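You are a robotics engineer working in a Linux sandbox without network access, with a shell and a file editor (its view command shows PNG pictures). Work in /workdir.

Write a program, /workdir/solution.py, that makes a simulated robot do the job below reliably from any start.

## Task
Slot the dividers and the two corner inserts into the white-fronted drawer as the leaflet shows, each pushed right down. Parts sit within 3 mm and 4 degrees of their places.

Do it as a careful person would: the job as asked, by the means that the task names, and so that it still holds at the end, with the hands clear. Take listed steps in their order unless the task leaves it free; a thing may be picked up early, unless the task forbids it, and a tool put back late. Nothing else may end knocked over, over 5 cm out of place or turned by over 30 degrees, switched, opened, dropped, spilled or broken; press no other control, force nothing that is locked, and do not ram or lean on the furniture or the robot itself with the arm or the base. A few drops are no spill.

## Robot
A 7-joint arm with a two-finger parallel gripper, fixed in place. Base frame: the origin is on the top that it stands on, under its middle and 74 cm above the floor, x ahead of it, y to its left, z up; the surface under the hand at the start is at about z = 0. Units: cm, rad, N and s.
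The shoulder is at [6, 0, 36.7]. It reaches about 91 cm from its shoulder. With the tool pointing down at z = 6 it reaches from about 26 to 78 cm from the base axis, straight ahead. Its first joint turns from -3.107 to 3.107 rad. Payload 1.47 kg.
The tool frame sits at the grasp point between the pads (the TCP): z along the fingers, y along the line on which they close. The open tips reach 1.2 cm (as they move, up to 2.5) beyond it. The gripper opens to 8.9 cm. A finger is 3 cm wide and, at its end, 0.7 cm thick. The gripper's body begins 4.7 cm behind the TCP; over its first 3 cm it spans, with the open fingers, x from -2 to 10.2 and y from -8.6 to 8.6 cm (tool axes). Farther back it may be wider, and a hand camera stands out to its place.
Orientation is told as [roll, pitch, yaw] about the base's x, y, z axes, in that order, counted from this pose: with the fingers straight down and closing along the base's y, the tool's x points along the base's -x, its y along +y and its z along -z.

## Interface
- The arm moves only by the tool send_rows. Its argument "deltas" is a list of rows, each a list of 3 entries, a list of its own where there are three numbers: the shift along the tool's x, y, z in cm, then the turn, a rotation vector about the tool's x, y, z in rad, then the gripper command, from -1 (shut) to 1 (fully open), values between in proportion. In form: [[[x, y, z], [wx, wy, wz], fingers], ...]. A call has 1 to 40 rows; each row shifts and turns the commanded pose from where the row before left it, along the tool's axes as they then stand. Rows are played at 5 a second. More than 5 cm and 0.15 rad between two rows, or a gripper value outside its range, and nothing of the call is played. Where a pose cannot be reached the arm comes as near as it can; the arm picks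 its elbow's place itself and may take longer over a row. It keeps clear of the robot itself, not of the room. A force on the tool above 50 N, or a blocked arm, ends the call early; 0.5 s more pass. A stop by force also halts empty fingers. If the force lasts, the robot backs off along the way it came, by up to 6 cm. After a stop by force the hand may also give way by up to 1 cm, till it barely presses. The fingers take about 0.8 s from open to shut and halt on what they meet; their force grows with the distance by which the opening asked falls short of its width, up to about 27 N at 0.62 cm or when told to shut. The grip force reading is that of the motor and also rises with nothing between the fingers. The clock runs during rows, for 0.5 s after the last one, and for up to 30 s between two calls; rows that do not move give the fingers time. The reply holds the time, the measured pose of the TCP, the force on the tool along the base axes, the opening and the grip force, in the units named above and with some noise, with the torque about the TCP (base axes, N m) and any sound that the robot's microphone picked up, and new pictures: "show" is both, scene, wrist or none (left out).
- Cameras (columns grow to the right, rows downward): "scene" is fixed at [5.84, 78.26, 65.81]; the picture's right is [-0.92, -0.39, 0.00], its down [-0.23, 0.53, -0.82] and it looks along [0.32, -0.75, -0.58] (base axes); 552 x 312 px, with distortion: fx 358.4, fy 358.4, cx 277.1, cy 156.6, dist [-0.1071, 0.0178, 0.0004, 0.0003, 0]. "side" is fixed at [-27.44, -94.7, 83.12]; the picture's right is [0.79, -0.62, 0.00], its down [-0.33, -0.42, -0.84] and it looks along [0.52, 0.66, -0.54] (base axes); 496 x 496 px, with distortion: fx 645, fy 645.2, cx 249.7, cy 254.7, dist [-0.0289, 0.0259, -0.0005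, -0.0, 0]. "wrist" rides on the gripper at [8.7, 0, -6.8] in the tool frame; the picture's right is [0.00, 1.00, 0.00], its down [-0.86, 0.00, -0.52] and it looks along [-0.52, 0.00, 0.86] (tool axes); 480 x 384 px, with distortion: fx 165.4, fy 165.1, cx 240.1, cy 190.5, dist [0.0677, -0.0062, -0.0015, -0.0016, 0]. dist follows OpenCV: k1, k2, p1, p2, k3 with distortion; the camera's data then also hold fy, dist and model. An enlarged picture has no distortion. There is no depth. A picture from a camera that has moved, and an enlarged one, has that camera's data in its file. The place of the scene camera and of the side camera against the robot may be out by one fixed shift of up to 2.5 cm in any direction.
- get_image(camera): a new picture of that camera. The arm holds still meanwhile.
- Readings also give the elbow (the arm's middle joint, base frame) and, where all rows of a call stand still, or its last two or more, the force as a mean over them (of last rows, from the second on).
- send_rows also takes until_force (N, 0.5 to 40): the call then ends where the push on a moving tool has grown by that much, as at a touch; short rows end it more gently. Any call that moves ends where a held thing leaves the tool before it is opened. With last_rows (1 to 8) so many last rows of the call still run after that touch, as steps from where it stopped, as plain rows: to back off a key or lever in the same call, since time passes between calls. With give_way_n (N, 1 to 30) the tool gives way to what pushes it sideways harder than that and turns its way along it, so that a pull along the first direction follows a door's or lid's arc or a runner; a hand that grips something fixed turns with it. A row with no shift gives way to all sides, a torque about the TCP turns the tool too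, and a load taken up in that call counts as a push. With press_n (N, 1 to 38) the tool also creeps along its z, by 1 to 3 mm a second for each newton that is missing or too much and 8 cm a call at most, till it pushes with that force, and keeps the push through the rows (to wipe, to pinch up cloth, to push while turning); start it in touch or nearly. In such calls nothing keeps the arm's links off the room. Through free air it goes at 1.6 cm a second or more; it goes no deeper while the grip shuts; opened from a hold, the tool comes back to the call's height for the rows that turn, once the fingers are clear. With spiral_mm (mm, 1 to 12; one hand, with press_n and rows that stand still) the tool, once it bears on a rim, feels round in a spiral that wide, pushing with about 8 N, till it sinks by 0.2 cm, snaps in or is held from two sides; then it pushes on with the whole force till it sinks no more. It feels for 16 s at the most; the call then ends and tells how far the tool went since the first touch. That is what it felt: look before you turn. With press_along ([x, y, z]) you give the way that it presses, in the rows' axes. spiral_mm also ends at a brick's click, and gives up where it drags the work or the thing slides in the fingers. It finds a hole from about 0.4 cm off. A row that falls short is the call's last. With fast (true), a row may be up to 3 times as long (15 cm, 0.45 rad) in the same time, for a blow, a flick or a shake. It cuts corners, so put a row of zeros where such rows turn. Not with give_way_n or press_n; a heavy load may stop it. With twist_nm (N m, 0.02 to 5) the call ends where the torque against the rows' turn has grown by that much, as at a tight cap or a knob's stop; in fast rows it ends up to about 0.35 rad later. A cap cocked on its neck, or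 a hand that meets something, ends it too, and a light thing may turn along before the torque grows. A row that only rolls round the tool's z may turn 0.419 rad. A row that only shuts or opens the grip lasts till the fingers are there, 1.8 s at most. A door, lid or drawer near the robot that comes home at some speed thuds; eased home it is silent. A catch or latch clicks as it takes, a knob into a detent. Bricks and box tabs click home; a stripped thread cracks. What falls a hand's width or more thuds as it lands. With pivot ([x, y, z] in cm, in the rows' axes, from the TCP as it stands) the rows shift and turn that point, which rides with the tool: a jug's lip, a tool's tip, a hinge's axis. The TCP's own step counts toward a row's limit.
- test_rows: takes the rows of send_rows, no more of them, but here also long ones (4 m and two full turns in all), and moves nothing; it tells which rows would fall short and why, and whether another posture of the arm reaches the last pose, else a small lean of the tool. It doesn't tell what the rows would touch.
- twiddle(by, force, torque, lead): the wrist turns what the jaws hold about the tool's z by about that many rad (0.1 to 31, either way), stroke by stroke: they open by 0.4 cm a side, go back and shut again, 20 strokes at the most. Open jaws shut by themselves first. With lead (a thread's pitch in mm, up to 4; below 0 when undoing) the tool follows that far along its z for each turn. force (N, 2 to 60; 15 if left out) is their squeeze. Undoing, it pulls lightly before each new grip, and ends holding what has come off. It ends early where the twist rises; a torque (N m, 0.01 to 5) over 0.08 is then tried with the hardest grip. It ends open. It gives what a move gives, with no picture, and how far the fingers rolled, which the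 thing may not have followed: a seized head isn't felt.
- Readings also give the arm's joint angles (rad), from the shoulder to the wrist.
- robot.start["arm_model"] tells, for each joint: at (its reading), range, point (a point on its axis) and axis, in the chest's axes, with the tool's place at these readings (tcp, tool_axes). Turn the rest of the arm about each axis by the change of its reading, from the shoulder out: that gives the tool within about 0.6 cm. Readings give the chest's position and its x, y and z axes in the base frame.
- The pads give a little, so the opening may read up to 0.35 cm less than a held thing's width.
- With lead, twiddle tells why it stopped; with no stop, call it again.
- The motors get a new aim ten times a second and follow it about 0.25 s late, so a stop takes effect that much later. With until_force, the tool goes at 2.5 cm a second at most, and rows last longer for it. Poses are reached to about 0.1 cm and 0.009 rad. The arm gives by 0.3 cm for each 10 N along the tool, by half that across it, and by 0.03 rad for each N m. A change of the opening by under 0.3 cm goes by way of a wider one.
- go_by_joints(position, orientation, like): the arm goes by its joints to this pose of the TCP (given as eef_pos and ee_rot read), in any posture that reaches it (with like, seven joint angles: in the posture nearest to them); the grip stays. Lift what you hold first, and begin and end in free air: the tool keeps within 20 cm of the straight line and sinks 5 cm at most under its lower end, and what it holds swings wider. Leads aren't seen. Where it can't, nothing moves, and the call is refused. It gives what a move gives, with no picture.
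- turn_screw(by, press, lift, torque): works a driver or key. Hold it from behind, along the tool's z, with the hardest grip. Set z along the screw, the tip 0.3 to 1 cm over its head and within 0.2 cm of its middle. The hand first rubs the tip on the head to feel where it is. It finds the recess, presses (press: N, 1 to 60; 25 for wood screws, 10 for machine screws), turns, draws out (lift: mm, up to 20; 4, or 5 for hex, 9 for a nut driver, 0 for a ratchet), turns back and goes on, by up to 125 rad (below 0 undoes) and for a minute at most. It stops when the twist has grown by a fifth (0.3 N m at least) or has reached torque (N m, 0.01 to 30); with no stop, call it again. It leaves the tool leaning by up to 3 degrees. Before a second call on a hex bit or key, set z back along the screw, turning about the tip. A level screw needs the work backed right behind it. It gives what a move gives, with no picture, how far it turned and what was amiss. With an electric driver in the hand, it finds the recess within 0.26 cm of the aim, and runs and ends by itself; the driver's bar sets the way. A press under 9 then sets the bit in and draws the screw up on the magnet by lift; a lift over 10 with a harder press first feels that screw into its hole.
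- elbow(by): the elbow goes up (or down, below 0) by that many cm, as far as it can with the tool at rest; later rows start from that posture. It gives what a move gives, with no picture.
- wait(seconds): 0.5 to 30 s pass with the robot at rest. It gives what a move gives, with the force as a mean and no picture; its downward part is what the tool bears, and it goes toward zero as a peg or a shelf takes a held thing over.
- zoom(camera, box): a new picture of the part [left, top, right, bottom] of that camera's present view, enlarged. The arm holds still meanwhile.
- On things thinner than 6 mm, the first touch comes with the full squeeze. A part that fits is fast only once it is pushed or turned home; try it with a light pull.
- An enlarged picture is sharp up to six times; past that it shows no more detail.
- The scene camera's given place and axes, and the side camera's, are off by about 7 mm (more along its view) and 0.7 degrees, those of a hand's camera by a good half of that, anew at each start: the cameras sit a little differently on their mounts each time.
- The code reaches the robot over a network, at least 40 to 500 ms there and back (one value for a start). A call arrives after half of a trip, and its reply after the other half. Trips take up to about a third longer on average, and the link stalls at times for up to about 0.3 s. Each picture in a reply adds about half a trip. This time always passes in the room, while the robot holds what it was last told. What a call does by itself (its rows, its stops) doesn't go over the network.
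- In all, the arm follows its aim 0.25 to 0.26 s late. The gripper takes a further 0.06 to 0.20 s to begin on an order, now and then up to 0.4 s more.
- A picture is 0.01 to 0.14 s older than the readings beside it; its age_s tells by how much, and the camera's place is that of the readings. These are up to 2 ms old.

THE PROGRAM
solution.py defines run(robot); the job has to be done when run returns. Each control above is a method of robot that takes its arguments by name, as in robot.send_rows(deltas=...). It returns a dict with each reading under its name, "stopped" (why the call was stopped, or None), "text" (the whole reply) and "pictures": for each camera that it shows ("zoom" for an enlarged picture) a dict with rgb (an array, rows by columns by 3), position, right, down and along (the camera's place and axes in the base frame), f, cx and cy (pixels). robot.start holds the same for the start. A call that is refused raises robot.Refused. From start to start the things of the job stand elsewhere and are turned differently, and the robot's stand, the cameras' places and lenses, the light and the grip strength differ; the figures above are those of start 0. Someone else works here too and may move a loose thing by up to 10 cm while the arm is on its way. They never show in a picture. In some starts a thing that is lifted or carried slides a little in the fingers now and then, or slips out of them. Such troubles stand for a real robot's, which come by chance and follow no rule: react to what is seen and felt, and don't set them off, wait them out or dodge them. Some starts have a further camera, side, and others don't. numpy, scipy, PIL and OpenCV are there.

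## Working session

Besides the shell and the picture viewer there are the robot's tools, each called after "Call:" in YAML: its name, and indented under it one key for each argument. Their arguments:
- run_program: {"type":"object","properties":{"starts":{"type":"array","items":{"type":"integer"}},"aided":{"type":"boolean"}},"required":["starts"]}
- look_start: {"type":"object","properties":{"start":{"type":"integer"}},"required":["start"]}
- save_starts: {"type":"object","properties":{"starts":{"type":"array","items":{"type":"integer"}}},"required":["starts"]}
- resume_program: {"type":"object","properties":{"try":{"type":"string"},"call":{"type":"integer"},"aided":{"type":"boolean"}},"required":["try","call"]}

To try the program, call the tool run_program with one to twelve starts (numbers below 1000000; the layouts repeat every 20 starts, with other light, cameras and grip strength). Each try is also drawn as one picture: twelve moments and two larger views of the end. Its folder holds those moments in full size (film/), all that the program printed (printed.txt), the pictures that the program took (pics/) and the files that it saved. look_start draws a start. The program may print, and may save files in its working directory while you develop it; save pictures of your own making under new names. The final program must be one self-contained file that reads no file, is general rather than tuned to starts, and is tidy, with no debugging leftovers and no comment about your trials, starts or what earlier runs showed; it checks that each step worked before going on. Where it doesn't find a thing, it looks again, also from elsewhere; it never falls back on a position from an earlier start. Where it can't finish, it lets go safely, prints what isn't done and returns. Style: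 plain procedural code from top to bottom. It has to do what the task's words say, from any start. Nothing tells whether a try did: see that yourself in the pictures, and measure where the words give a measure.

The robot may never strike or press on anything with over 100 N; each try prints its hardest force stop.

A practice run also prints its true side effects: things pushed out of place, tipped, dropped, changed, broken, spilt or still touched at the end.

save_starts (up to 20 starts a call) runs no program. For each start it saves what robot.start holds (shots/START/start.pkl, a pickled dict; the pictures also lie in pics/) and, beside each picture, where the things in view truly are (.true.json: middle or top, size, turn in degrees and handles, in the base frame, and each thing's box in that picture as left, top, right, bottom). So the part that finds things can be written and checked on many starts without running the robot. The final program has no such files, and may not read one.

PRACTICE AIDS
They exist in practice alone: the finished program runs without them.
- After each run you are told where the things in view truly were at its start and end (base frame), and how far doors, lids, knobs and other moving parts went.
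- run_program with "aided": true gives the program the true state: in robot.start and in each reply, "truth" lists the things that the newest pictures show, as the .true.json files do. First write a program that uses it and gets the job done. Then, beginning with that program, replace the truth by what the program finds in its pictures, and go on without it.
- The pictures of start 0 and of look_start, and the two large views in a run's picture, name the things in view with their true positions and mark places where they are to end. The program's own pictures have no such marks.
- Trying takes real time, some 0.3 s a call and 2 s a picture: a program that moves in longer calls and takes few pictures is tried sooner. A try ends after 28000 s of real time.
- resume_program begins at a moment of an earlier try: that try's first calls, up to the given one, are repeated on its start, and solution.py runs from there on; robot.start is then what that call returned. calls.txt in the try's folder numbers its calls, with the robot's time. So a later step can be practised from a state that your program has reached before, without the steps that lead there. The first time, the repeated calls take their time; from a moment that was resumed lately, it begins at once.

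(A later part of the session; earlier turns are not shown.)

Call:
run_program:
  starts: [145,146,147,148,149,150,151,152,153,154,155,156]
  aided: false

```text
start 145: the program ran to its end; ended at 767 s after 367 calls; force stops 0; side effects: none; picture: runs/037_start145/film.png
truly, at the start (base frame, cm): lengthwise divider middle [33.5, 4.8, 3.7], turned 0.0 degrees; lengthwise divider middle [33.5, 10.0, 3.7], turned 0.0 degrees; lengthwise divider middle [33.5, 15.2, 3.7], turned 0.0 degrees; long cross divider middle [33.5, -40.8, 3.7], turned 0.0 degrees; medium cross divider middle [26.7, -46.0, 3.7], turned 0.0 degrees; medium cross divider middle [26.7, -51.2, 3.7], turned 0.0 degrees; short cross divider middle [44.0, -46.0, 3.7], turned 0.0 degrees; short cross divider middle [44.0, -51.2, 3.7], turned 0.0 degrees; corner insert middle [40.6, 21.3, 4.0], turned 71.0 degrees; corner insert middle [39.6, -60.2, 4.0], turned -42.0 degrees; maple drawer box middle [33.5, -18.0, 5.0], turned -90.0 degrees; drawer job board middle [33.5, -18.0, 1.0], turned -90.0 degrees
truly, at the end (base frame, cm): lengthwise divider middle [34.3, -25.5, 4.5], turned 0.0 degrees; lengthwise divider middle [34.3, -18.0, 4.5], turned 0.0 degrees; lengthwise divider middle [34.3, -10.5, 4.5], turned 0.0 degrees; long cross divider middle [40.3, -18.0, 4.5], turned 90.0 degrees; medium cross divider middle [34.3, -10.9, 4.5], turned -90.0 degrees; medium cross divider middle [28.3, -25.0, 4.5], turned 90.0 degrees; short cross divider middle [28.3, -7.2, 4.5], turned -90.0 degrees; short cross divider middle [34.3, -28.8, 4.5], turned 90.0 degrees; corner insert middle [43.3, -6.6, 4.8], turned -90.0 degrees; corner insert middle [43.6, -29.3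, 4.8], turned 90.0 degrees; maple drawer box middle [33.5, -18.0, 5.0], turned -90.0 degrees; drawer job board middle [33.5, -18.0, 1.0], turned -90.0 degrees; drawer leaflet middle [62.2, -17.9, 13.3], turned -91.0 degrees

start 146: the program ran to its end; ended at 2456 s after 1336 calls; force stops 0; side effects: none; picture: runs/037_start146/film.png
truly, at the start (base frame, cm): lengthwise divider middle [33.5, 14.8, 3.7], turned 0.0 degrees; lengthwise divider middle [33.5, 20.0, 3.7], turned 0.0 degrees; lengthwise divider middle [33.5, 25.2, 3.7], turned 0.0 degrees; long cross divider middle [33.5, -30.8, 3.7], turned 0.0 degrees; medium cross divider middle [26.7, -36.0, 3.7], turned 0.0 degrees; medium cross divider middle [26.7, -41.2, 3.7], turned 0.0 degrees; short cross divider middle [44.0, -36.0, 3.7], turned 0.0 degrees; short cross divider middle [44.0, -41.2, 3.7], turned 0.0 degrees; corner insert middle [46.5, 32.4, 4.0], turned -146.0 degrees; corner insert middle [41.4, -47.3, 4.0], turned 78.0 degrees; maple drawer box middle [33.5, -8.0, 5.0], turned -90.0 degrees; drawer job board middle [33.5, -8.0, 1.0], turned -90.0 degrees; drawer leaflet middle [61.8, -8.0, 13.3], turned -90.0 degrees
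truly, at the end (base frame, cm): lengthwise divider middle [34.3, -15.7, 4.5], turned 0.0 degrees; lengthwise divider middle [34.3, -0.7, 4.5], turned 0.0 degrees; lengthwise divider middle [34.4, -8.2, 4.5], turned 0.0 degrees; long cross divider middle [40.4, -8.2, 4.5], turned 90.0 degrees; medium cross divider middle [34.3, -1.2, 4.5], turned -90.0 degrees; medium cross divider middle [28.3, -15.3, 4.5], turned 90.0 degrees; short cross divider middle [34.4, -19.0, 4.5], turned 90.0 degrees; short cross divider middle [28.4, 2.6, 4.5], turned -90.0 degrees; corner insert middle [43.6, 3.2, 4.8], turned 90.0 degrees; corner insert middle [43.6, -19.6, 4.8], turned 90.0 degrees; maple drawer box middle [33.5, -8.2, 5.0], turned -90.0 degrees; drawer job board middle [33.5, -8.0, 1.0], turned -90.0 degrees; drawer leaflet middle [61.8, -8.0, 13.3], turned -90.0 degrees

start 147: the program ran to its end; ended at 606 s after 293 calls; force stops 0; side effects: none; picture: runs/037_start147/film.png
truly, at the start (base frame, cm): lengthwise divider middle [33.5, 14.8, 3.7], turned 0.0 degrees; lengthwise divider middle [33.5, 20.0, 3.7], turned 0.0 degrees; lengthwise divider middle [33.5, 25.2, 3.7], turned 0.0 degrees; long cross divider middle [33.5, -30.8, 3.7], turned 0.0 degrees; medium cross divider middle [26.7, -36.0, 3.7], turned 0.0 degrees; medium cross divider middle [26.7, -41.2, 3.7], turned 0.0 degrees; short cross divider middle [44.0, -36.0, 3.7], turned 0.0 degrees; short cross divider middle [44.0, -41.2, 3.7], turned 0.0 degrees; corner insert middle [45.3, 31.2, 4.0], turned 115.0 degrees; corner insert middle [38.5, -48.2, 4.0], turned 0.0 degrees; maple drawer box middle [33.5, -8.0, 5.0], turned -90.0 degrees; drawer job board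 middle [33.5, -8.0, 1.0], turned -90.0 degrees; drawer leaflet middle [61.8, -8.0, 13.3], turned -90.0 degrees
truly, at the end (base frame, cm): lengthwise divider middle [34.3, -15.5, 4.5], turned 0.0 degrees; lengthwise divider middle [34.4, -8.0, 4.5], turned 0.0 degrees; lengthwise divider middle [34.4, -0.5, 4.5], turned 0.0 degrees; long cross divider middle [40.3, -8.0, 4.5], turned 90.0 degrees; medium cross divider middle [34.3, -1.0, 4.5], turned -90.0 degrees; medium cross divider middle [28.4, -15.1, 4.5], turned 90.0 degrees; short cross divider middle [28.3, 2.8, 4.5], turned -90.0 degrees; short cross divider middle [34.3, -18.8, 4.5], turned 90.0 degrees; corner insert middle [43.6, 3.4, 4.8], turned 90.0 degrees; corner insert middle [43.6, -19.4, 4.8], turned 90.0 degrees; maple drawer box middle [33.5, -8.0, 5.0], turned -90.0 degrees; drawer job board middle [33.5, -8.0, 1.0], turned -90.0 degrees; drawer leaflet middle [61.8, -8.0, 13.3], turned -90.0 degrees

start 148: the program ran to its end; ended at 1168 s after 561 calls; force stops 0; side effects: none; picture: runs/037_start148/film.png
truly, at the start (base frame, cm): lengthwise divider middle [33.5, 24.8, 3.7], turned 0.0 degrees; lengthwise divider middle [33.5, 30.0, 3.7], turned 0.0 degrees; lengthwise divider middle [33.5, 35.2, 3.7], turned 0.0 degrees; long cross divider middle [33.5, -20.8, 3.7], turned 0.0 degrees; medium cross divider middle [26.7, -26.0, 3.7], turned 0.0 degrees; medium cross divider middle [26.7, -31.2, 3.7], turned 0.0 degrees; short cross divider middle [44.0, -26.0, 3.7], turned 0.0 degrees; short cross divider middle [44.0, -31.2, 3.7], turned 0.0 degrees; corner insert middle [42.8, 42.9, 4.0], turned -70.0 degrees; corner insert middle [38.5,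 -38.2, 4.0], turned 0.0 degrees; drawer leaflet middle [62.1, 2.5, 13.3], turned -89.0 degrees; maple drawer box middle [33.4, 2.0, 5.0], turned -90.0 degrees; drawer job board middle [33.5, 2.0, 1.0], turned -90.0 degrees
truly, at the end (base frame, cm): lengthwise divider middle [34.3, -5.5, 4.5], turned 0.0 degrees; lengthwise divider middle [34.4, 2.0, 4.5], turned 0.0 degrees; lengthwise divider middle [34.3, 9.5, 4.5], turned -180.0 degrees; long cross divider middle [40.3, 2.0, 4.5], turned 90.0 degrees; medium cross divider middle [34.3, 9.0, 4.5], turned -90.0 degrees; medium cross divider middle [28.3, -5.1, 4.5], turned 90.0 degrees; short cross divider middle [28.3, 12.8, 4.5], turned -90.0 degrees; short cross divider middle [34.4, -8.8, 4.5], turned 90.0 degrees; corner insert middle [43.5, 13.5, 4.8], turned -90.0 degrees; corner insert middle [43.5, -9.4, 4.8], turned 90.0 degrees; maple drawer box middle [33.5, 2.0, 5.0], turned -90.0 degrees; drawer job board middle [33.5, 2.0, 1.0], turned -90.0 degrees; drawer leaflet middle [62.1, 2.5, 13.3], turned -89.0 degrees

start 149: the program ran to its end; ended at 582 s after 306 calls; force stops 0; side effects: none; picture: runs/037_start149/film.png
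truly, at the start (base frame, cm): lengthwise divider middle [33.5, 24.8, 3.7], turned 0.0 degrees; lengthwise divider middle [33.5, 30.0, 3.7], turned 0.0 degrees; lengthwise divider middle [33.5, 35.2, 3.7], turned 0.0 degrees; long cross divider middle [33.5, -20.8, 3.7], turned 0.0 degrees; medium cross divider middle [26.7, -26.0, 3.7], turned 0.0 degrees; medium cross divider middle [26.7, -31.2, 3.7], turned 0.0 degrees; short cross divider middle [44.0, -26.0, 3.7], turned 0.0 degrees; short cross divider middle [44.0, -31.2, 3.7], turned 0.0 degrees; corner insert middle [45.4, 41.5, 4.0], turned 154.0 degrees; corner insert middle [35.6, -36.9, 4.0], turned -151.0 degrees; drawer leaflet middle [62.1, 2.5, 13.3], turned -90.0 degrees; maple drawer box middle [33.4, 2.0, 5.0], turned -90.0 degrees; drawer job board middle [33.5, 2.0, 1.0], turned -90.0 degrees
truly, at the end (base frame, cm): lengthwise divider middle [34.4, -5.5, 4.5], turned 0.0 degrees; lengthwise divider middle [34.3, 2.0, 4.5], turned 0.0 degrees; lengthwise divider middle [34.3, 9.5, 4.5], turned 0.0 degrees; long cross divider middle [40.3, 2.0, 4.5], turned 90.0 degrees; medium cross divider middle [34.3, 9.0, 4.5], turned -90.0 degrees; medium cross divider middle [28.3, -5.0, 4.5], turned 90.0 degrees; short cross divider middle [28.3, 12.7, 4.5], turned -90.0 degrees; short cross divider middle [34.4, -8.7, 4.5], turned 90.0 degrees; corner insert middle [43.5, 13.5, 4.8], turned 90.0 degrees; corner insert middle [43.6, -9.3, 4.8], turned -90.0 degrees; maple drawer box middle [33.5, 2.0, 5.0], turned -90.0 degrees; drawer job board middle [33.5, 2.0, 1.0], turned -90.0 degrees; drawer leaflet middle [62.1, 2.5, 13.3], turned -90.0 degrees

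start 150: the program ran to its end; ended at 675 s after 317 calls; force stops 0; side effects: none; picture: runs/037_start150/film.png
truly, at the start (base frame, cm): lengthwise divider middle [33.5, 4.8, 3.7], turned 0.0 degrees; lengthwise divider middle [33.5, 10.0, 3.7], turned 0.0 degrees; lengthwise divider middle [33.5, 15.2, 3.7], turned 0.0 degrees; long cross divider middle [33.5, -40.8, 3.7], turned 0.0 degrees; medium cross divider middle [26.7, -46.0, 3.7], turned 0.0 degrees; medium cross divider middle [26.7, -51.2, 3.7], turned 0.0 degrees; short cross divider middle [44.0, -46.0, 3.7], turned 0.0 degrees; short cross divider middle [44.0, -51.2, 3.7], turned 0.0 degrees; corner insert middle [35.2, 21.9, 4.0], turned 26.0 degrees; corner insert middle [36.2, -59.2, 4.0], turned -171.0 degrees; drawer leaflet middle [61.8, -18.0, 13.3], turned -90.0 degrees; maple drawer box middle [33.5, -18.0, 5.0], turned -90.0 degrees; drawer job board middle [33.5, -18.0, 1.0], turned -90.0 degrees
truly, at the end (base frame, cm): lengthwise divider middle [34.4, -25.5, 4.5], turned 0.0 degrees; lengthwise divider middle [34.4, -18.0, 4.5], turned 0.0 degrees; lengthwise divider middle [34.3, -10.5, 4.5], turned 0.0 degrees; long cross divider middle [40.3, -18.0, 4.5], turned 90.0 degrees; medium cross divider middle [34.4, -11.0, 4.5], turned -90.0 degrees; medium cross divider middle [28.4, -25.1, 4.5], turned 90.0 degrees; short cross divider middle [28.3, -7.2, 4.5], turned -90.0 degrees; short cross divider middle [34.4, -28.8, 4.5], turned 90.0 degrees; corner insert middle [43.3, -6.7, 4.8], turned -90.0 degrees; corner insert middle [43.4, -29.3, 4.8], turned -90.0 degrees; maple drawer box middle [33.5, -18.0, 5.0], turned -90.0 degrees; drawer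 job board middle [33.5, -18.0, 1.0], turned -90.0 degrees; drawer leaflet middle [61.8, -18.0, 13.3], turned -90.0 degrees

start 151: the program ran to its end; ended at 624 s after 317 calls; force stops 0; side effects: none; picture: runs/037_start151/film.png
truly, at the start (base frame, cm): lengthwise divider middle [33.5, 14.8, 3.7], turned 0.0 degrees; lengthwise divider middle [33.5, 20.0, 3.7], turned 0.0 degrees; lengthwise divider middle [33.5, 25.2, 3.7], turned 0.0 degrees; long cross divider middle [33.5, -30.8, 3.7], turned 0.0 degrees; medium cross divider middle [26.7, -36.0, 3.7], turned 0.0 degrees; medium cross divider middle [26.7, -41.2, 3.7], turned 0.0 degrees; short cross divider middle [44.0, -36.0, 3.7], turned 0.0 degrees; short cross divider middle [44.0, -41.2, 3.7], turned 0.0 degrees; corner insert middle [36.2, 31.7, 4.0], turned 73.0 degrees; corner insert middle [40.6, -47.4, 4.0], turned 13.0 degrees; drawer leaflet middle [62.5, -8.8, 13.3], turned -91.0 degrees; maple drawer box middle [33.5, -8.0, 5.0], turned -90.0 degrees; drawer job board middle [33.5, -8.0, 1.0], turned -90.0 degrees
truly, at the end (base frame, cm): lengthwise divider middle [34.3, -15.5, 4.5], turned 0.0 degrees; lengthwise divider middle [34.4, -8.0, 4.5], turned 0.0 degrees; lengthwise divider middle [34.4, -0.4, 4.5], turned 0.0 degrees; long cross divider middle [40.4, -8.0, 4.5], turned 90.0 degrees; medium cross divider middle [34.4, -1.0, 4.5], turned -90.0 degrees; medium cross divider middle [28.4, -15.1, 4.5], turned 90.0 degrees; short cross divider middle [28.3, 2.9, 4.5], turned -90.0 degrees; short cross divider middle [34.3, -18.8, 4.5], turned 90.0 degrees; corner insert middle [43.6, 3.4, 4.8], turned 90.0 degrees; corner insert middle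 [43.5, -19.3, 4.8], turned 90.0 degrees; maple drawer box middle [33.5, -8.0, 5.0], turned -90.0 degrees; drawer leaflet middle [62.5, -8.8, 13.3], turned -91.0 degrees; drawer job board middle [33.5, -8.0, 1.0], turned -90.0 degrees

start 152: the program ran to its end; ended at 676 s after 356 calls; force stops 0; side effects: none; picture: runs/037_start152/film.png
truly, at the start (base frame, cm): lengthwise divider middle [33.5, 19.8, 3.7], turned 0.0 degrees; lengthwise divider middle [33.5, 25.0, 3.7], turned 0.0 degrees; lengthwise divider middle [33.5, 30.2, 3.7], turned 0.0 degrees; long cross divider middle [33.5, -25.8, 3.7], turned 0.0 degrees; medium cross divider middle [26.7, -31.0, 3.7], turned 0.0 degrees; medium cross divider middle [26.7, -36.2, 3.7], turned 0.0 degrees; short cross divider middle [44.0, -31.0, 3.7], turned 0.0 degrees; short cross divider middle [44.0, -36.2, 3.7], turned 0.0 degrees; corner insert middle [36.2, 38.6, 4.0], turned -167.0 degrees; corner insert middle [36.9, -41.5, 4.0], turned 161.0 degrees; maple drawer box middle [33.5, -3.0, 5.0], turned -90.0 degrees; drawer job board middle [33.5, -3.0, 1.0], turned -90.0 degrees; drawer leaflet middle [62.4, -4.3, 13.3], turned -89.0 degrees
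truly, at the end (base frame, cm): lengthwise divider middle [34.3, -10.5, 4.5], turned 0.0 degrees; lengthwise divider middle [34.3, -3.0, 4.5], turned 0.0 degrees; lengthwise divider middle [34.4, 4.5, 4.5], turned 0.0 degrees; long cross divider middle [40.3, -3.0, 4.5], turned 90.0 degrees; medium cross divider middle [34.3, 4.0, 4.5], turned -90.0 degrees; medium cross divider middle [28.3, -10.1, 4.5], turned 90.0 degrees; short cross divider middle [28.3, 7.7, 4.5], turned -90.0 degrees; short cross divider middle [34.3, -13.8, 4.5], turned 90.0 degrees; corner insert middle [43.5, 8.4, 4.8], turned -90.0 degrees; corner insert middle [43.6, -14.4, 4.8], turned -90.0 degrees; maple drawer box middle [33.5, -3.0, 5.0], turned -90.0 degrees; drawer job board middle [33.5, -3.0, 1.0], turned -90.0 degrees; drawer leaflet middle [62.4, -4.3, 13.3], turned -89.0 degrees

start 153: the program ran to its end; ended at 566 s after 305 calls; force stops 0; side effects: none; picture: runs/037_start153/film.png
truly, at the start (base frame, cm): lengthwise divider middle [33.5, 14.8, 3.7], turned 0.0 degrees; lengthwise divider middle [33.5, 20.0, 3.7], turned 0.0 degrees; lengthwise divider middle [33.5, 25.2, 3.7], turned 0.0 degrees; long cross divider middle [33.5, -30.8, 3.7], turned 0.0 degrees; medium cross divider middle [26.7, -36.0, 3.7], turned 0.0 degrees; medium cross divider middle [26.7, -41.2, 3.7], turned 0.0 degrees; short cross divider middle [44.0, -36.0, 3.7], turned 0.0 degrees; short cross divider middle [44.0, -41.2, 3.7], turned 0.0 degrees; corner insert middle [45.8, 32.2, 4.0], turned 48.0 degrees; corner insert middle [38.7, -49.2, 4.0], turned -44.0 degrees; drawer leaflet middle [62.3, -7.5, 13.3], turned -89.0 degrees; maple drawer box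 middle [33.5, -8.0, 5.0], turned -90.0 degrees; drawer job board middle [33.5, -8.0, 1.0], turned -90.0 degrees
truly, at the end (base frame, cm): lengthwise divider middle [34.4, -15.5, 4.5], turned 0.0 degrees; lengthwise divider middle [34.4, -8.0, 4.5], turned 0.0 degrees; lengthwise divider middle [34.4, -0.5, 4.5], turned 0.0 degrees; long cross divider middle [40.4, -8.0, 4.5], turned 90.0 degrees; medium cross divider middle [34.4, -1.0, 4.5], turned -90.0 degrees; medium cross divider middle [28.4, -15.1, 4.5], turned 90.0 degrees; short cross divider middle [28.4, 2.9, 4.5], turned -90.0 degrees; short cross divider middle [34.4, -18.8, 4.5], turned 90.0 degrees; corner insert middle [43.6, 3.4, 4.8], turned 90.0 degrees; corner insert middle [43.5, -19.3, 4.8], turned 90.0 degrees; maple drawer box middle [33.5, -8.0, 5.0], turned -90.0 degrees; drawer job board middle [33.5, -8.0, 1.0], turned -90.0 degrees; drawer leaflet middle [62.3, -7.5, 13.3], turned -89.0 degrees

start 154: the program ran to its end; ended at 636 s after 293 calls; force stops 0; side effects: none; picture: runs/037_start154/film.png
truly, at the start (base frame, cm): lengthwise divider middle [33.5, 14.8, 3.7], turned 0.0 degrees; lengthwise divider middle [33.5, 20.0, 3.7], turned 0.0 degrees; lengthwise divider middle [33.5, 25.2, 3.7], turned 0.0 degrees; long cross divider middle [33.5, -30.8, 3.7], turned 0.0 degrees; medium cross divider middle [26.7, -36.0, 3.7], turned 0.0 degrees; medium cross divider middle [26.7, -41.2, 3.7], turned 0.0 degrees; short cross divider middle [44.0, -36.0, 3.7], turned 0.0 degrees; short cross divider middle [44.0, -41.2, 3.7], turned 0.0 degrees; corner insert middle [41.7, 30.9, 4.0], turned 85.0 degrees; corner insert middle [40.8, -50.0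, 4.0], turned 12.0 degrees; maple drawer box middle [33.5, -8.0, 5.0], turned -90.0 degrees; drawer job board middle [33.5, -8.0, 1.0], turned -90.0 degrees; drawer leaflet middle [61.8, -8.0, 13.3], turned -90.0 degrees
truly, at the end (base frame, cm): lengthwise divider middle [34.3, -15.5, 4.5], turned 0.0 degrees; lengthwise divider middle [34.3, -8.0, 4.5], turned 0.0 degrees; lengthwise divider middle [34.3, -0.5, 4.5], turned 0.0 degrees; long cross divider middle [40.3, -8.0, 4.5], turned 90.0 degrees; medium cross divider middle [34.3, -1.0, 4.5], turned -90.0 degrees; medium cross divider middle [28.3, -15.0, 4.5], turned 90.0 degrees; short cross divider middle [28.3, 2.8, 4.5], turned -90.0 degrees; short cross divider middle [34.3, -18.8, 4.5], turned 90.0 degrees; corner insert middle [43.5, 3.4, 4.8], turned 90.0 degrees; corner insert middle [43.4, -19.3, 4.8], turned 89.0 degrees; maple drawer box middle [33.5, -8.0, 5.0], turned -90.0 degrees; drawer job board middle [33.5, -8.0, 1.0], turned -90.0 degrees; drawer leaflet middle [61.8, -8.0, 13.3], turned -90.0 degrees

start 155: the program ran to its end; ended at 612 s after 297 calls; force stops 0; side effects: none; picture: runs/037_start155/film.png
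truly, at the start (base frame, cm): lengthwise divider middle [33.5, 14.8, 3.7], turned 0.0 degrees; lengthwise divider middle [33.5, 20.0, 3.7], turned 0.0 degrees; lengthwise divider middle [33.5, 25.2, 3.7], turned 0.0 degrees; long cross divider middle [33.5, -30.8, 3.7], turned 0.0 degrees; medium cross divider middle [26.7, -36.0, 3.7], turned 0.0 degrees; medium cross divider middle [26.7, -41.2, 3.7], turned 0.0 degrees; short cross divider middle [44.0, -36.0, 3.7], turned 0.0 degrees; short cross divider middle [44.0, -41.2, 3.7], turned 0.0 degrees; corner insert middle [37.0, 31.5, 4.0], turned 47.0 degrees; corner insert middle [38.5, -48.2, 4.0], turned 0.0 degrees; maple drawer box middle [33.5, -8.0, 5.0], turned -90.0 degrees; drawer job board middle [33.5, -8.0, 1.0], turned -90.0 degrees
truly, at the end (base frame, cm): lengthwise divider middle [34.4, -15.5, 4.5], turned 0.0 degrees; lengthwise divider middle [34.4, -8.0, 4.5], turned 0.0 degrees; lengthwise divider middle [34.3, -0.5, 4.5], turned 0.0 degrees; long cross divider middle [40.3, -8.0, 4.5], turned 90.0 degrees; medium cross divider middle [34.3, -1.0, 4.5], turned -90.0 degrees; medium cross divider middle [28.3, -15.0, 4.5], turned 90.0 degrees; short cross divider middle [28.3, 2.9, 4.5], turned -90.0 degrees; short cross divider middle [34.4, -18.8, 4.5], turned 90.0 degrees; corner insert middle [43.6, 3.3, 4.8], turned -90.0 degrees; corner insert middle [43.5, -19.4, 4.8], turned 90.0 degrees; maple drawer box middle [33.5, -8.0, 5.0], turned -90.0 degrees; drawer job board middle [33.5, -8.0, 1.0], turned -90.0 degrees; drawer leaflet middle [61.8, -8.0, 13.3], turned -90.0 degrees

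start 156: the program ran to its end; ended at 649 s after 306 calls; force stops 0; side effects: none; picture: runs/037_start156/film.png
truly, at the start (base frame, cm): lengthwise divider middle [33.5, 14.8, 3.7], turned 0.0 degrees; lengthwise divider middle [33.5, 20.0, 3.7], turned 0.0 degrees; lengthwise divider middle [33.5, 25.2, 3.7], turned 0.0 degrees; long cross divider middle [33.5, -30.8, 3.7], turned 0.0 degrees; medium cross divider middle [26.7, -36.0, 3.7], turned 0.0 degrees; medium cross divider middle [26.7, -41.2, 3.7], turned 0.0 degrees; short cross divider middle [44.0, -36.0, 3.7], turned 0.0 degrees; short cross divider middle [44.0, -41.2, 3.7], turned 0.0 degrees; corner insert middle [44.6, 31.6, 4.0], turned 131.0 degrees; corner insert middle [35.5, -49.2, 4.0], turned 17.0 degrees; drawer leaflet middle [62.0, -8.0, 13.3], turned -91.0 degrees; maple drawer box middle [33.4, -8.0, 5.0], turned -90.0 degrees; drawer job board middle [33.5, -8.0, 1.0], turned -90.0 degrees
truly, at the end (base frame, cm): lengthwise divider middle [34.3, -15.5, 4.5], turned 0.0 degrees; lengthwise divider middle [34.3, -8.0, 4.5], turned 0.0 degrees; lengthwise divider middle [34.3, -0.5, 4.5], turned 0.0 degrees; long cross divider middle [40.3, -8.0, 4.5], turned 90.0 degrees; medium cross divider middle [34.3, -1.0, 4.5], turned -90.0 degrees; medium cross divider middle [28.4, -15.1, 4.5], turned 90.0 degrees; short cross divider middle [28.3, 2.8, 4.5], turned -90.0 degrees; short cross divider middle [34.3, -18.8, 4.5], turned 90.0 degrees; corner insert middle [43.6, 3.3, 4.8], turned 90.0 degrees; corner insert middle [43.5, -19.4, 4.8], turned 89.0 degrees; drawer leaflet middle [62.0, -8.0, 13.3], turned -91.0 degrees; maple drawer box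 middle [33.5, -8.0, 5.0], turned -90.0 degrees; drawer job board middle [33.5, -8.0, 1.0], turned -90.0 degrees
```

```bash
cd /workdir && cat zs.py && for s in $(seq 145 156); do echo "$s zooms: $(ls runs/037_start$s/pics | grep -c 'zoom.*png') printed: $(wc -c < runs/037_start$s/printed.txt)"; done; python3 zs.py 037; ls runs/037_start146; python3 -c "
from PIL import Image
print(Image.open('v/z037.png').size)"
```

```text
import glob,cv2,numpy as np,sys
ims=[]
for d in sorted(glob.glob(f'runs/{sys.argv[1]}_start*')):
    s=d.split('start')[1]
    Z=sorted(glob.glob(f'{d}/pics/*zoom*.png'),key=lambda f:int(f.split('/')[-1].split('_')[0]))
    T=[l.split()[1] for l in open(f'{d}/calls.txt') if 'zoom' in l]
    print(s,len(Z),T[::4],repr(open(f'{d}/printed.txt').read()[:200]))
    for f,t in list(zip(Z,T))[::4]:
        im=cv2.resize(cv2.imread(f),(250,200));cv2.putText(im,f'{s} {t}s',(5,18),0,0.6,(0,255,255),2);ims.append(im)
while len(ims)%6: ims.append(np.zeros((200,250,3),np.uint8))
if ims: cv2.imwrite(f'v/z{sys.argv[1]}.png',np.vstack([np.hstack(ims[k:k+6]) for k in range(0,len(ims),6)]))
145 zooms: 8 printed: 0
146 zooms: 124 printed: 0
147 zooms: 0 printed: 0
148 zooms: 24 printed: 0
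149 zooms: 0 printed: 0
150 zooms: 0 printed: 0
151 zooms: 0 printed: 0
152 zooms: 4 printed: 0
153 zooms: 0 printed: 0
154 zooms: 0 printed: 0
155 zooms: 0 printed: 0
156 zooms: 0 printed: 0
145 8 ['616.4', '658.5'] ''
146 124 ['175.7', '223.5', '319.9', '390.1', '428.9', '495.2', '537.5', '605.7', '638.6', '710.5', '753.5', '824.3', '864.1', '944.7', '1012.2', '1053.7', '1132.1', '1206.1', '1279.4', '1318.1', '1395.8', '1470.4', '1537.1', '1614.1', '1698.5', '1775.9', '2013.6', '2041.7', '2125.2', '2197.1', '2272.4'] ''
147 0 [] ''
148 24 ['226.5', '342.7', '410.9', '480.2', '566.3', '655.3'] ''
149 0 [] ''
150 0 [] ''
151 0 [] ''
152 4 ['569.1'] ''
153 0 [] ''
154 0 [] ''
155 0 [] ''
156 0 [] ''
calls.txt
film
film.png
pics
printed.txt
solution.py
(1500, 1400)
```

View /workdir/runs/037_start146/film.png

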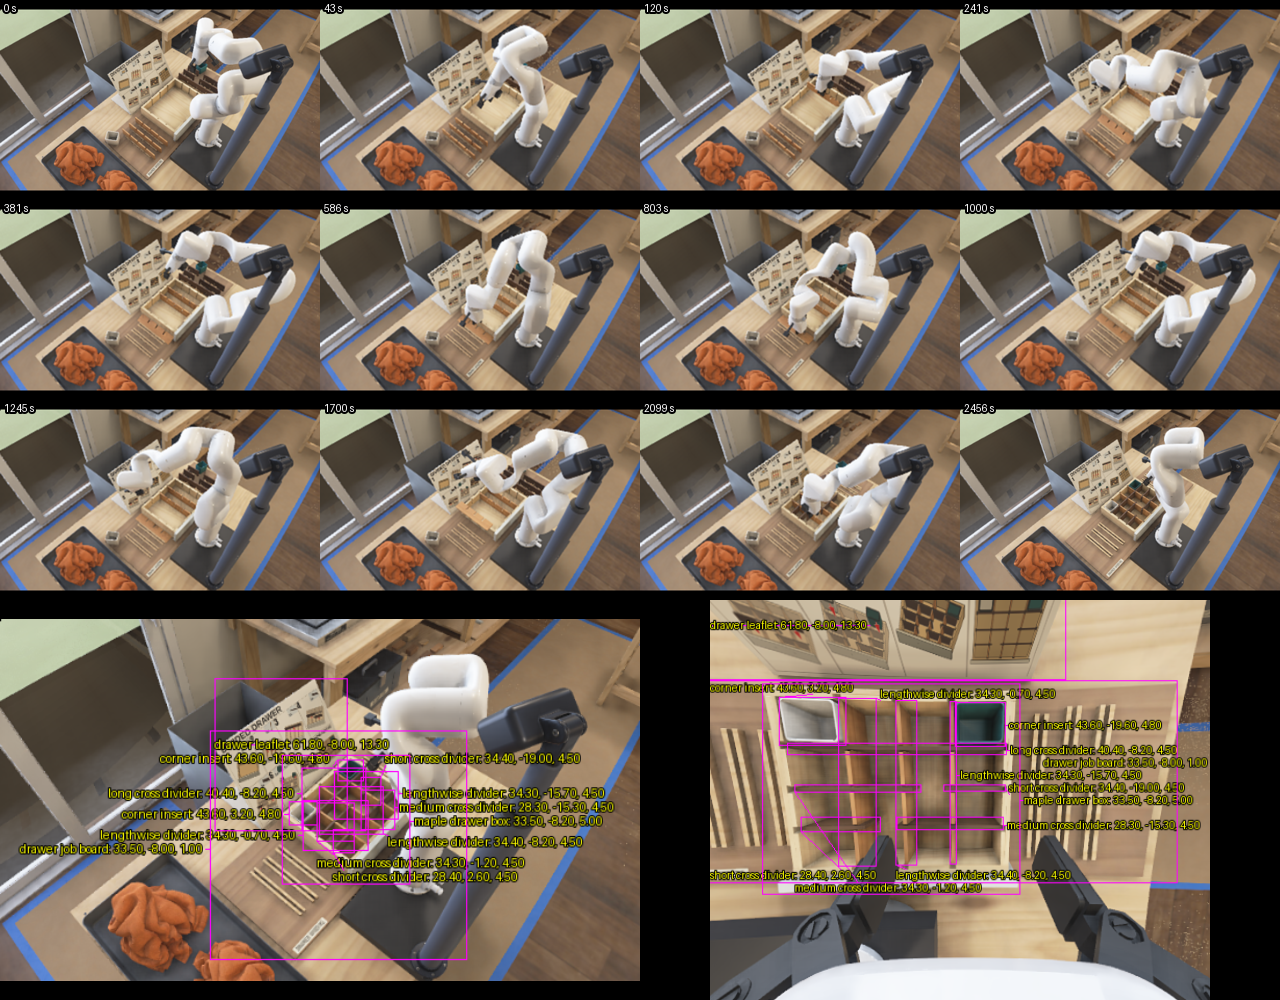

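View /workdir/v/z037.png

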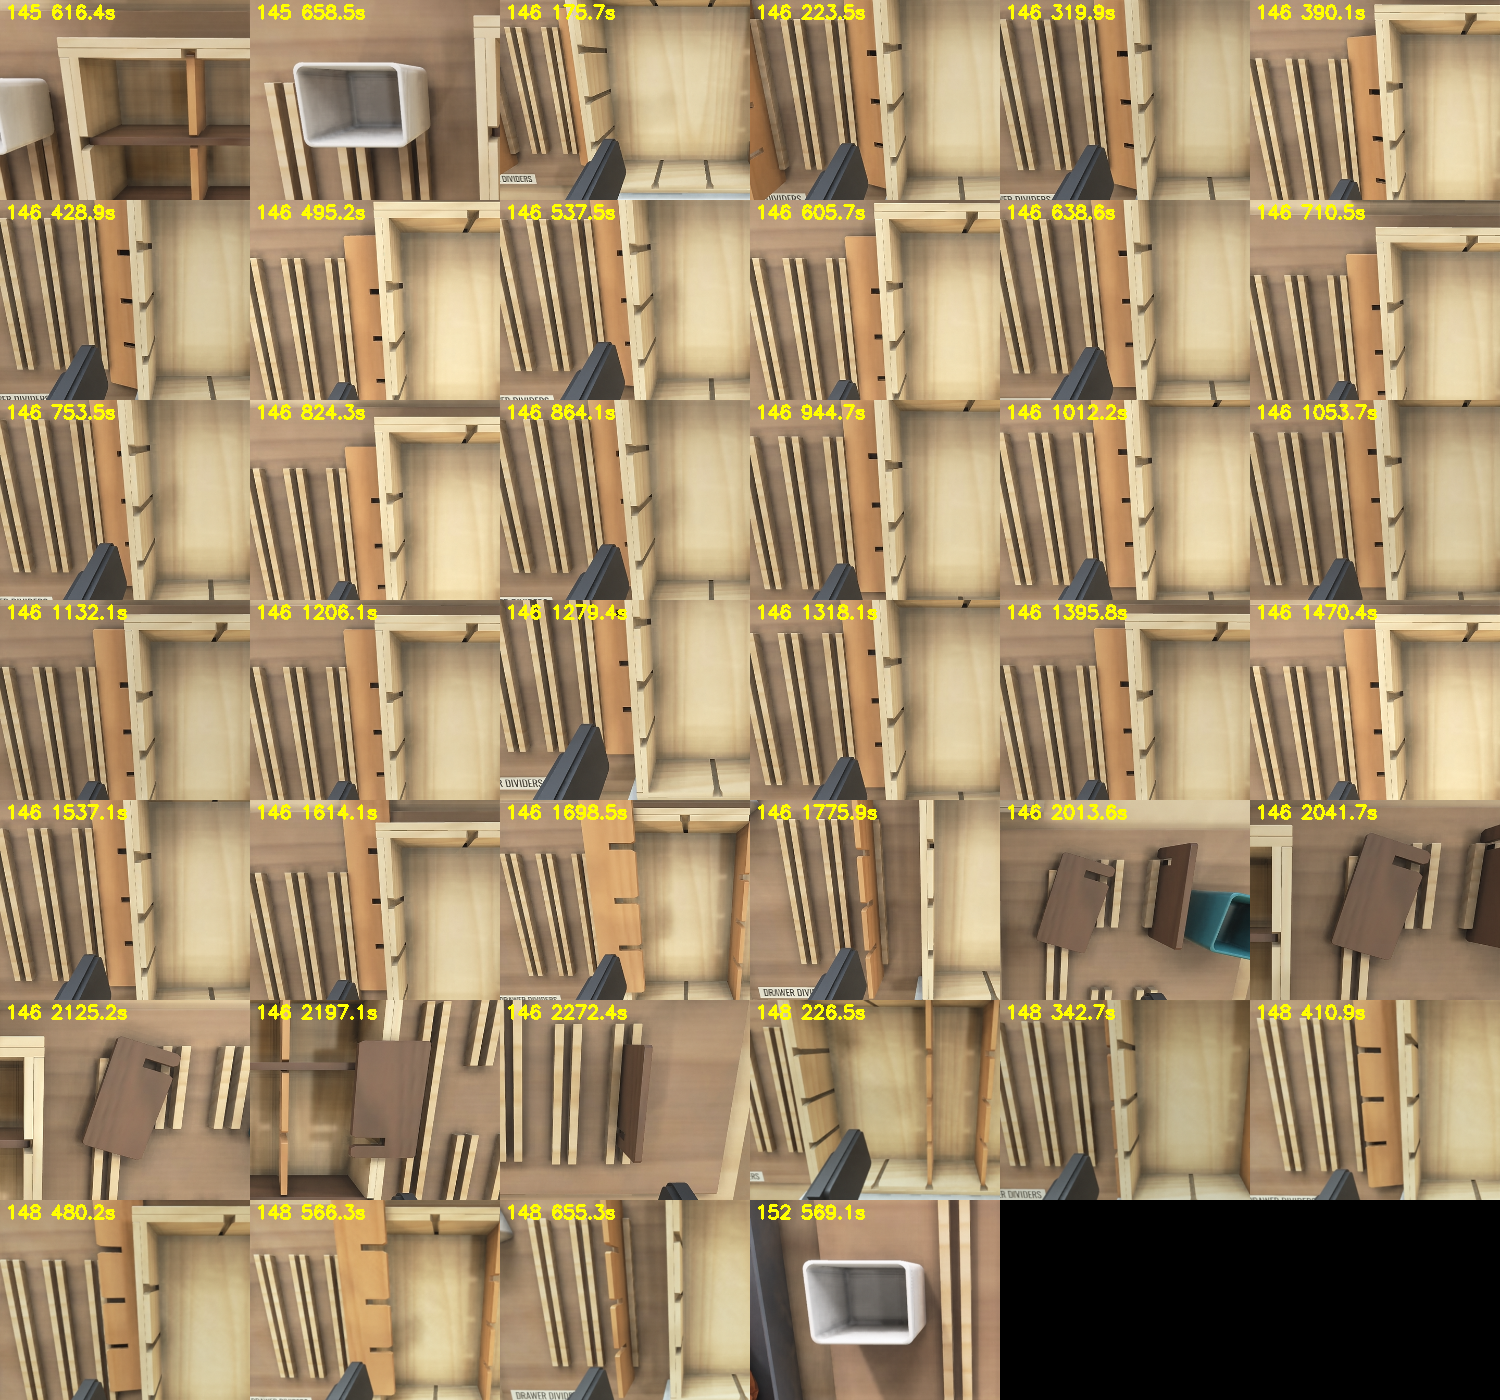

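```bash
cd /workdir && head -c 1500 runs/037_start146/calls.txt; echo; grep -n "press_n" runs/037_start146/calls.txt | cut -c1-260; echo; grep -n "press_n" runs/037_start148/calls.txt | cut -c1-260; ls; ls src old; cat mk.sh; cat final.py
```

```text
1 3.4 s go_by_joints
2 4.4 s go_by_joints
3 6.0 s send_rows
4 6.1 s get_image
5 9.5 s go_by_joints
6 11.1 s go_by_joints
7 13.5 s send_rows
8 13.6 s get_image
9 15.3 s go_by_joints
10 16.9 s send_rows
11 17.0 s get_image
12 18.7 s go_by_joints
13 20.2 s go_by_joints
14 21.8 s send_rows
15 22.0 s get_image
16 23.9 s go_by_joints
17 25.6 s go_by_joints
18 27.2 s send_rows
19 27.3 s get_image
20 29.4 s go_by_joints
21 31.2 s go_by_joints
22 32.9 s send_rows
23 33.0 s get_image
24 34.9 s go_by_joints
25 36.6 s go_by_joints
26 38.2 s go_by_joints
27 40.0 s go_by_joints
28 41.7 s go_by_joints
29 43.4 s send_rows
30 43.5 s get_image
31 45.2 s go_by_joints
32 46.9 s go_by_joints
33 48.5 s send_rows
34 48.6 s get_image
35 50.3 s go_by_joints
36 52.0 s send_rows
37 52.1 s get_image
38 82.2 s go_by_joints
39 83.7 s go_by_joints
40 85.6 s go_by_joints
41 87.5 s go_by_joints
42 89.1 s send_rows
43 89.2 s get_image
44 91.8 s go_by_joints
45 93.5 s go_by_joints
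46 95.2 s go_by_joints
47 96.9 s go_by_joints
48 99.4 s send_rows
49 99.5 s get_image
50 103.1 s send_rows
51 105.7 s send_rows
52 107.5 s send_rows
53 108.9 s send_rows
54 113.5 s send_rows
55 113.7 s get_image
56 116.5 s send_rows
57 119.7 s send_rows
58 123.1 s send_rows
59 124.7 s send_rows
60 125.7 s send_rows
61 127.5 s send_rows
62 128.3 s send_rows
63 130.1 s send_rows
64 131.3 s send_rows
65 132.2 s send_rows
66 134.2 s go_by_joints
67 135.8 s go_by_joints
68 137.6 s go_by_joints
69 139.3 s go_by_joints
70 142.0 s send_rows


V3.pkl
aided1.py
aided2.py
aided3.py
c133.pkl
cal.pkl
cases.py
cases017_true.pkl
cases018.pkl
cases018_true.pkl
col.pkl
col2.pkl
col3.pkl
common.py
cs
dev.py
devlog.py
drv1.py
drv2.py
ed.py
final.py
fitlib.py
ik.py
ik2.py
ik3.py
inhand.pkl
kin.py
mk.sh
mkcases.py
mont.py
o1.txt
o2.txt
old
pics
q1.py
q2.py
runs
s1.sh
s2.sh
sc.pkl
selfc.pkl
shots
solution.py
src
start0
t1.py
t10.py
t11.py
t12.py
t13.py
t14.py
t15.py
t16.py
t17.py
t18.py
t19.py
t2.py
t20.py
t21.py
t22.py
t23.py
t24.py
t25.py
t26.py
t27.py
t28.py
t29.py
t3.py
t30.py
t31.py
t32.py
t33.py
t34.py
t35.py
t36.py
t37.py
t38.py
t39.py
t4.py
t40.py
t41.py
t42.py
t43.py
t44.py
t45.py
t46.py
t47.py
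t48.py
t49.py
t5.py
t50.py
t51.py
t52.py
t53.py
t54.py
t55.py
t56.py
t57.py
t58.py
t59.py
t6.py
t60.py
t7.py
t8.py
t9.py
tl.py
tones.pkl
tones017.pkl
tones022.pkl
tones022_0.pkl
tones022_1.pkl
unused.py
v
x3.npy
zs.py
old:
final028.py
final032.py
final034.py
src015
src017
src019
src023
src026
src027
src028
src030
src032
src034

src:
a_geo.py
b_see.py
c_find.py
d_arm.py
e_world.py
f_plan.py
g_job.py
#!/bin/bash
# usage: mk.sh [drop probability] [run case-number to resume]
cd /workdir; cat src/*.py devlog.py | sed "s/^DROPS=0.0/DROPS=${1:-0.0}/" > solution.py
if [ -n "$2" ]; then python3 - $2 $3 <<'P'
import pickle,base64,sys
L=pickle.load(open(f'runs/{sys.argv[1]}/log.pkl','rb'));n=0;cases=[]
for r in L:
    if r['call']=='case': cases.append((n,r))
    elif r['call']!='note': n+=1
n,c=cases[int(sys.argv[2])];print('case after about',n,'calls, time',c['time'])
s=open('solution.py').read().replace('RESUME=None','RESUME=%r'%base64.b64encode(pickle.dumps(c)));open('solution.py','w').write(s)
P
fi
python3 -c "import solution" && wc -l solution.py
# builds the final program from src: removes the note(...) statements
import ast,glob,sys
src=''.join(open(f).read() for f in sorted(glob.glob('/workdir/src/*.py')))
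lines=src.split('\n');drop=set()
for node in ast.walk(ast.parse(src)):
    if isinstance(node,ast.Expr) and isinstance(node.value,ast.Call) and getattr(node.value.func,'id','')=='note':
        drop|=set(range(node.lineno-1,node.end_lineno))
out='\n'.join(l for k,l in enumerate(lines) if k not in drop).replace('.Refused as why:','.Refused:')
ast.parse(out)
for w in('note(','terr(','verdict','truth','open(','pickle'): assert w not in out,w
open(sys.argv[1] if len(sys.argv)>1 else '/workdir/solution.py','w').write(out)
print(len(out.split('\n')),'lines; longest',max(map(len,out.split('\n'))))
```

```bash
cd /workdir && awk '$2>150 && $2<1800' runs/037_start146/calls.txt | grep -v "go_by_joints\|get_image\|zoom" | grep "until_force\|press_n" | cut -c1-200 | head -120
```

```text
(no output)
```

```bash
cd /workdir && cat devlog.py; ls runs | tail -30; ls runs/036_start133; diff <(sed -n '/^DROPS/,$p' runs/036_start133/solution.py) <(sed -n '/^DROPS/,$p' devlog.py) | head -80
```

```text
# ---- development only
import pickle as _pk, traceback as _tb
LOG=[];_F=[];_S=[]
DROPS=0.0
KIND={'lengthwise divider':'lengthwise','long cross divider':'long','medium cross divider':'medium','short cross divider':'short','corner insert':'cup'}
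def note(*a,case=None):
    if case:
        job,part,T=case
        LOG.append(dict(call='case',time=job['reply']['time'],T=T,index=[p is part for p in job['parts']].index(True),drawer=job['drawer'],board=job['board'],light=job['light'],mount=job['mount'],parts=[{k:v for k,v in p.items() if k!='shape'} for p in job['parts']]))
    if not _F: _F.append(open('log.txt','w'))
    np.set_printoptions(precision=2,suppress=True,linewidth=200)
    print(*a,file=_F[0],flush=True);LOG.append(dict(call='note',text=' '.join(str(x) for x in a)))
def _things():
    t=_S[0].truth or [];return t['things'] if isinstance(t,dict) else t
def terr(job,part,T):
    k='cup' if part['shape']['cup'] else part['kind']
    e=Rotation.from_matrix(T[:3,:3]).as_euler('ZYX',degrees=True).round()
    s='at %s ypr %s'%(T[:3,3].round(1),e.astype(int))
    c=[x for x in _things() if KIND.get(x['name'])==k]
    if not c: return s
    x=min(c,key=lambda x:np.linalg.norm(np.array(x['centre'])-T[:3,3]))
    return s+' err %s true yaw %g tilt %g'%((T[:3,3]-x['centre']).round(2),x['yaw'],x['tilt'])
_locate=locate
def locate(job,part):
    part['n']=part.get('n',0)+1
    if part['n']>27: raise Stuck('dev limit')
    return _locate(job,part)
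def verdict(job):
    bad=[]
    if 'drawer' in job:
        for y in (0,): look(job,job['drawer']@hand_pose([0,y,26],0,0.4))
    th=_things()
    if not th or 'drawer' not in job: return
    for kind,x,y,yaw in LEAFLET:
        k='cup' if kind in('teal','white') else kind
        T=job['drawer']@pose([x,y,FLOOR+SHAPES[kind]['half'][2]],yaw*Z)
        c=[t for t in th if KIND.get(t['name'])==k]
        t=min(c,key=lambda t:np.linalg.norm(np.array(t['centre'])-T[:3,3])) if c else None
        if t is None or np.linalg.norm(np.array(t['centre'])-T[:3,3])>0.3 or t['tilt']>3: bad.append((kind,None if t is None else ((np.array(t['centre'])-T[:3,3]).round(2),t['tilt'])))
    note('VERDICT',bad or 'ok',job['reply']['time'])
class Spy:
    def __init__(s,robot):
        s.r=robot;s.start=robot.start;s.Refused=robot.Refused;s.last=robot.start;s.truth=robot.start.get('truth');_S.append(s);s.n=0;s.cool=0
        s.rng=np.random.default_rng(int(np.asarray(list(robot.start['pictures'].values())[0]['rgb']).sum()))
    def __getattr__(s,name):
        def call(**kw):
            r=None
            if name=='send_rows' and DROPS: r=s.drop(kw)
            if r is None: r=getattr(s.r,name)(**kw)
            if 'eef_pos' in r: s.last=r
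            if r.get('truth'): s.truth=r['truth']
            q={k:v for k,v in r.items() if k not in('pictures','text','truth')};q['call']=name;q['args']={k:v for k,v in kw.items() if k!='deltas'}
            if r.get('pictures'):
                q={**{k:v for k,v in s.last.items() if k not in('pictures','text','truth')},**q};q['truth']=r.get('truth')
                q['pictures']={k:dict(p,rgb=cv2.imencode('.png',p['rgb'])[1]) for k,p in r['pictures'].items()}
            LOG.append(q)
            short=[r[k] for k in r if k.startswith('out of reach')];heard=[l for l in r['text'].split('\n') if 'heard' in l]
            if 'eef_pos' in r and (short or heard or (r['stopped'] and "row's line" not in r['stopped'])):
                note('     !',name,r['time'],r['eef_pos'],'F',r['force'],'op',r['opening'],(r['stopped'] or '')[:70],short,heard)
            return r
        return call
    def drop(s,kw):
        rows=kw['deltas']
        if 'until_force' in kw or len(rows)<9 or any(x[2]!=-1 for x in rows) or not 0.3<s.last['opening']<7: return None
        s.n+=1
        if s.rng.random()>DROPS or s.cool>s.n: return None
        s.cool=s.n+4
        k=int(s.rng.integers(0,min(len(rows)-5,29)));g=min(1,(s.last['opening']+0.9)/4.43-1)
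        note('     DROP at row',k,'of',len(rows))
        r=s.r.send_rows(deltas=rows[:k]+[[a,b,g] for a,b,_ in rows[k:k+3]]+[[[0,0,0],[0,0,0],g]]*3+[[[0,0,0],[0,0,0],-1]]*5)
        return dict(r,stopped='the held thing left the tool; the commanded pose is now the measured one')
RESUME=None
if RESUME:
    import base64
    def survey(job):
        c=_pk.loads(base64.b64decode(RESUME));job.update({k:c[k] for k in('drawer','board','light','mount')})
        for p,q in zip(job['parts'],c['parts']): p.update(q);p.setdefault('seat',None)
        part=job['parts'][c['index']];part.update(pose=c['T'],settled=False);job['grip']=-1 if job['reply']['opening']<1 else 1
        fit_part(job,part);raise Stuck('resumed part done')
_run=run
def run(robot):
    try: _run(Spy(robot))
    except Exception: note(_tb.format_exc());print('CRASH')
    finally: _pk.dump(LOG,open('log.pkl','wb'))
033_start131
033_start132
034_start133
034_start134
034_start135
034_start136
034_start137
034_start138
034_start139
034_start140
034_start141
034_start142
034_start143
034_start144
035_start133
035_start134
036_start101
036_start133
037_start145
037_start146
037_start147
037_start148
037_start149
037_start150
037_start151
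037_start152
037_start153
037_start154
037_start155
037_start156
calls.txt
film
film.png
log.pkl
log.txt
pics
printed.txt
solution.py
82,97d81
< 
< 
< _fit=fit_part
< def fit_part(job,part):
<     if sum(p["fitted"] for p in job["parts"])<2: return _fit(job,part)
<     job.update(pn=3,st=0.3)
<     for _ in range(4):
<         locate(job,part)
<         if is_flat(part): break
<         shove(job,part,**plan_stroke(job,part,-4*Y,True));part["misses"].clear()
<     for pn,st,sh in ((3,.3,4*X),(6,.3,-4*X),(9,.3,4*X),(3,.15,-4*X),(6,.3,4*X),(6,.3,-4*X),(3,.3,-3*Y),(6,.3,3*Y),(6,.3,-3*Y),(9,.3,3*Y),(6,.3,3*Y),(3,.3,3*Y)):
<         locate(job,part);job.update(pn=pn,st=st);part["misses"].clear()
<         o=plan_stroke(job,part,sh,True);note("  SHOVE TEST",pn,st)
<         if o: shove(job,part,**o)
<     locate(job,part)
<     raise Stuck("test over")
```

```bash
cd /workdir && awk '$2>100 && $2<1800 {printf "%s:%s%s ", $1, int($2), substr($4,1,1)=="s"?"S":(substr($4,1,2)=="go"?"j":substr($4,1,1))} END{print ""}' runs/037_start146/calls.txt | python3 -c "
import sys
t=sys.stdin.read().split()
out=[];run=[]
for x in t:
    if x.endswith('S') or x.endswith('e'): run.append(x)
    else:
        if len(run)>2: print(' '.join(run))
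        run=[]
"; ls runs/037_start146/pics | head -30; cat runs/037_start146/pics/$(ls runs/037_start146/pics | grep json | head -5 | tail -1)
```

```text
50:103S 51:105S 52:107S 53:108S 54:113S
56:116S 57:119S 58:123S 59:124S 60:125S 61:127S 62:128S 63:130S 64:131S 65:132S
78:155S 79:158S 80:160S 81:161S 82:165S 83:166S
149:279S 150:282S 151:284S 152:285S 153:290S
155:293S 156:294S 157:297S 158:300S 159:302S 160:303S 161:305S 162:306S 163:308S 164:309S 165:310S
194:362S 195:366S 196:370S 197:374S 198:375S 199:376S
251:465S 252:469S 253:473S 254:477S 255:478S 256:479S
317:582S 318:586S 319:590S 320:595S 321:596S 322:597S
370:678S 371:682S 372:686S 373:692S 374:693S 375:694S
436:794S 437:798S 438:802S 439:807S 440:809S 441:810S
501:911S 502:916S 503:919S 504:922S 505:923S 506:924S 507:925S
539:982S 540:983e 541:987S 542:991S 543:993S 544:994S
607:1102S 608:1106S 609:1111S 610:1114S 611:1116S 612:1118S
646:1176S 647:1180S 648:1184S 649:1188S 650:1189S 651:1191S
684:1251S 685:1255S 686:1259S 687:1263S 688:1265S 689:1266S
748:1366S 749:1369S 750:1374S 751:1378S 752:1379S 753:1380S
788:1439S 789:1440e 790:1444S 791:1448S 792:1452S 793:1453S 794:1455S
826:1507S 827:1511S 828:1515S 829:1517S 830:1518S 831:1519S 832:1520S
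867:1585S 868:1586e 869:1590S 870:1593S 871:1598S 872:1599S 873:1600S 874:1601S
913:1666S 914:1670S 915:1673S 916:1675S 917:1677S 918:1680S 919:1681S 920:1683S 921:1685S 922:1686S 923:1687S
953:1739S 954:1742S 955:1745S 956:1746S 957:1748S 958:1754S 959:1763S 960:1765S 961:1767S 962:1768S 963:1769S
000_scene.json
000_scene.png
000_side.json
000_side.png
000_wrist.json
000_wrist.png
005_wrist.json
005_wrist.png
010_wrist.json
010_wrist.png
014_wrist.json
014_wrist.png
018_wrist.json
018_wrist.png
024_wrist.json
024_wrist.png
029_wrist.json
029_wrist.png
038_wrist.json
038_wrist.png
043_wrist.json
043_wrist.png
046_wrist.json
046_wrist.png
054_wrist.json
054_wrist.png
062_wrist.json
062_wrist.png
070_wrist.json
070_wrist.png
{"position": [38.55, -48.16, 28.96], "right": [0.0025, -1.0, 0.0017], "down": [-0.9708, -0.0021, 0.2396], "along": [-0.2396, -0.0022, -0.9708], "f": 165.4, "cx": 240.1, "cy": 190.5, "fy": 165.1, "dist": [0.0677, -0.0062, -0.0015, -0.0016, 0], "model": "radial", "age_s": 0.086}
```

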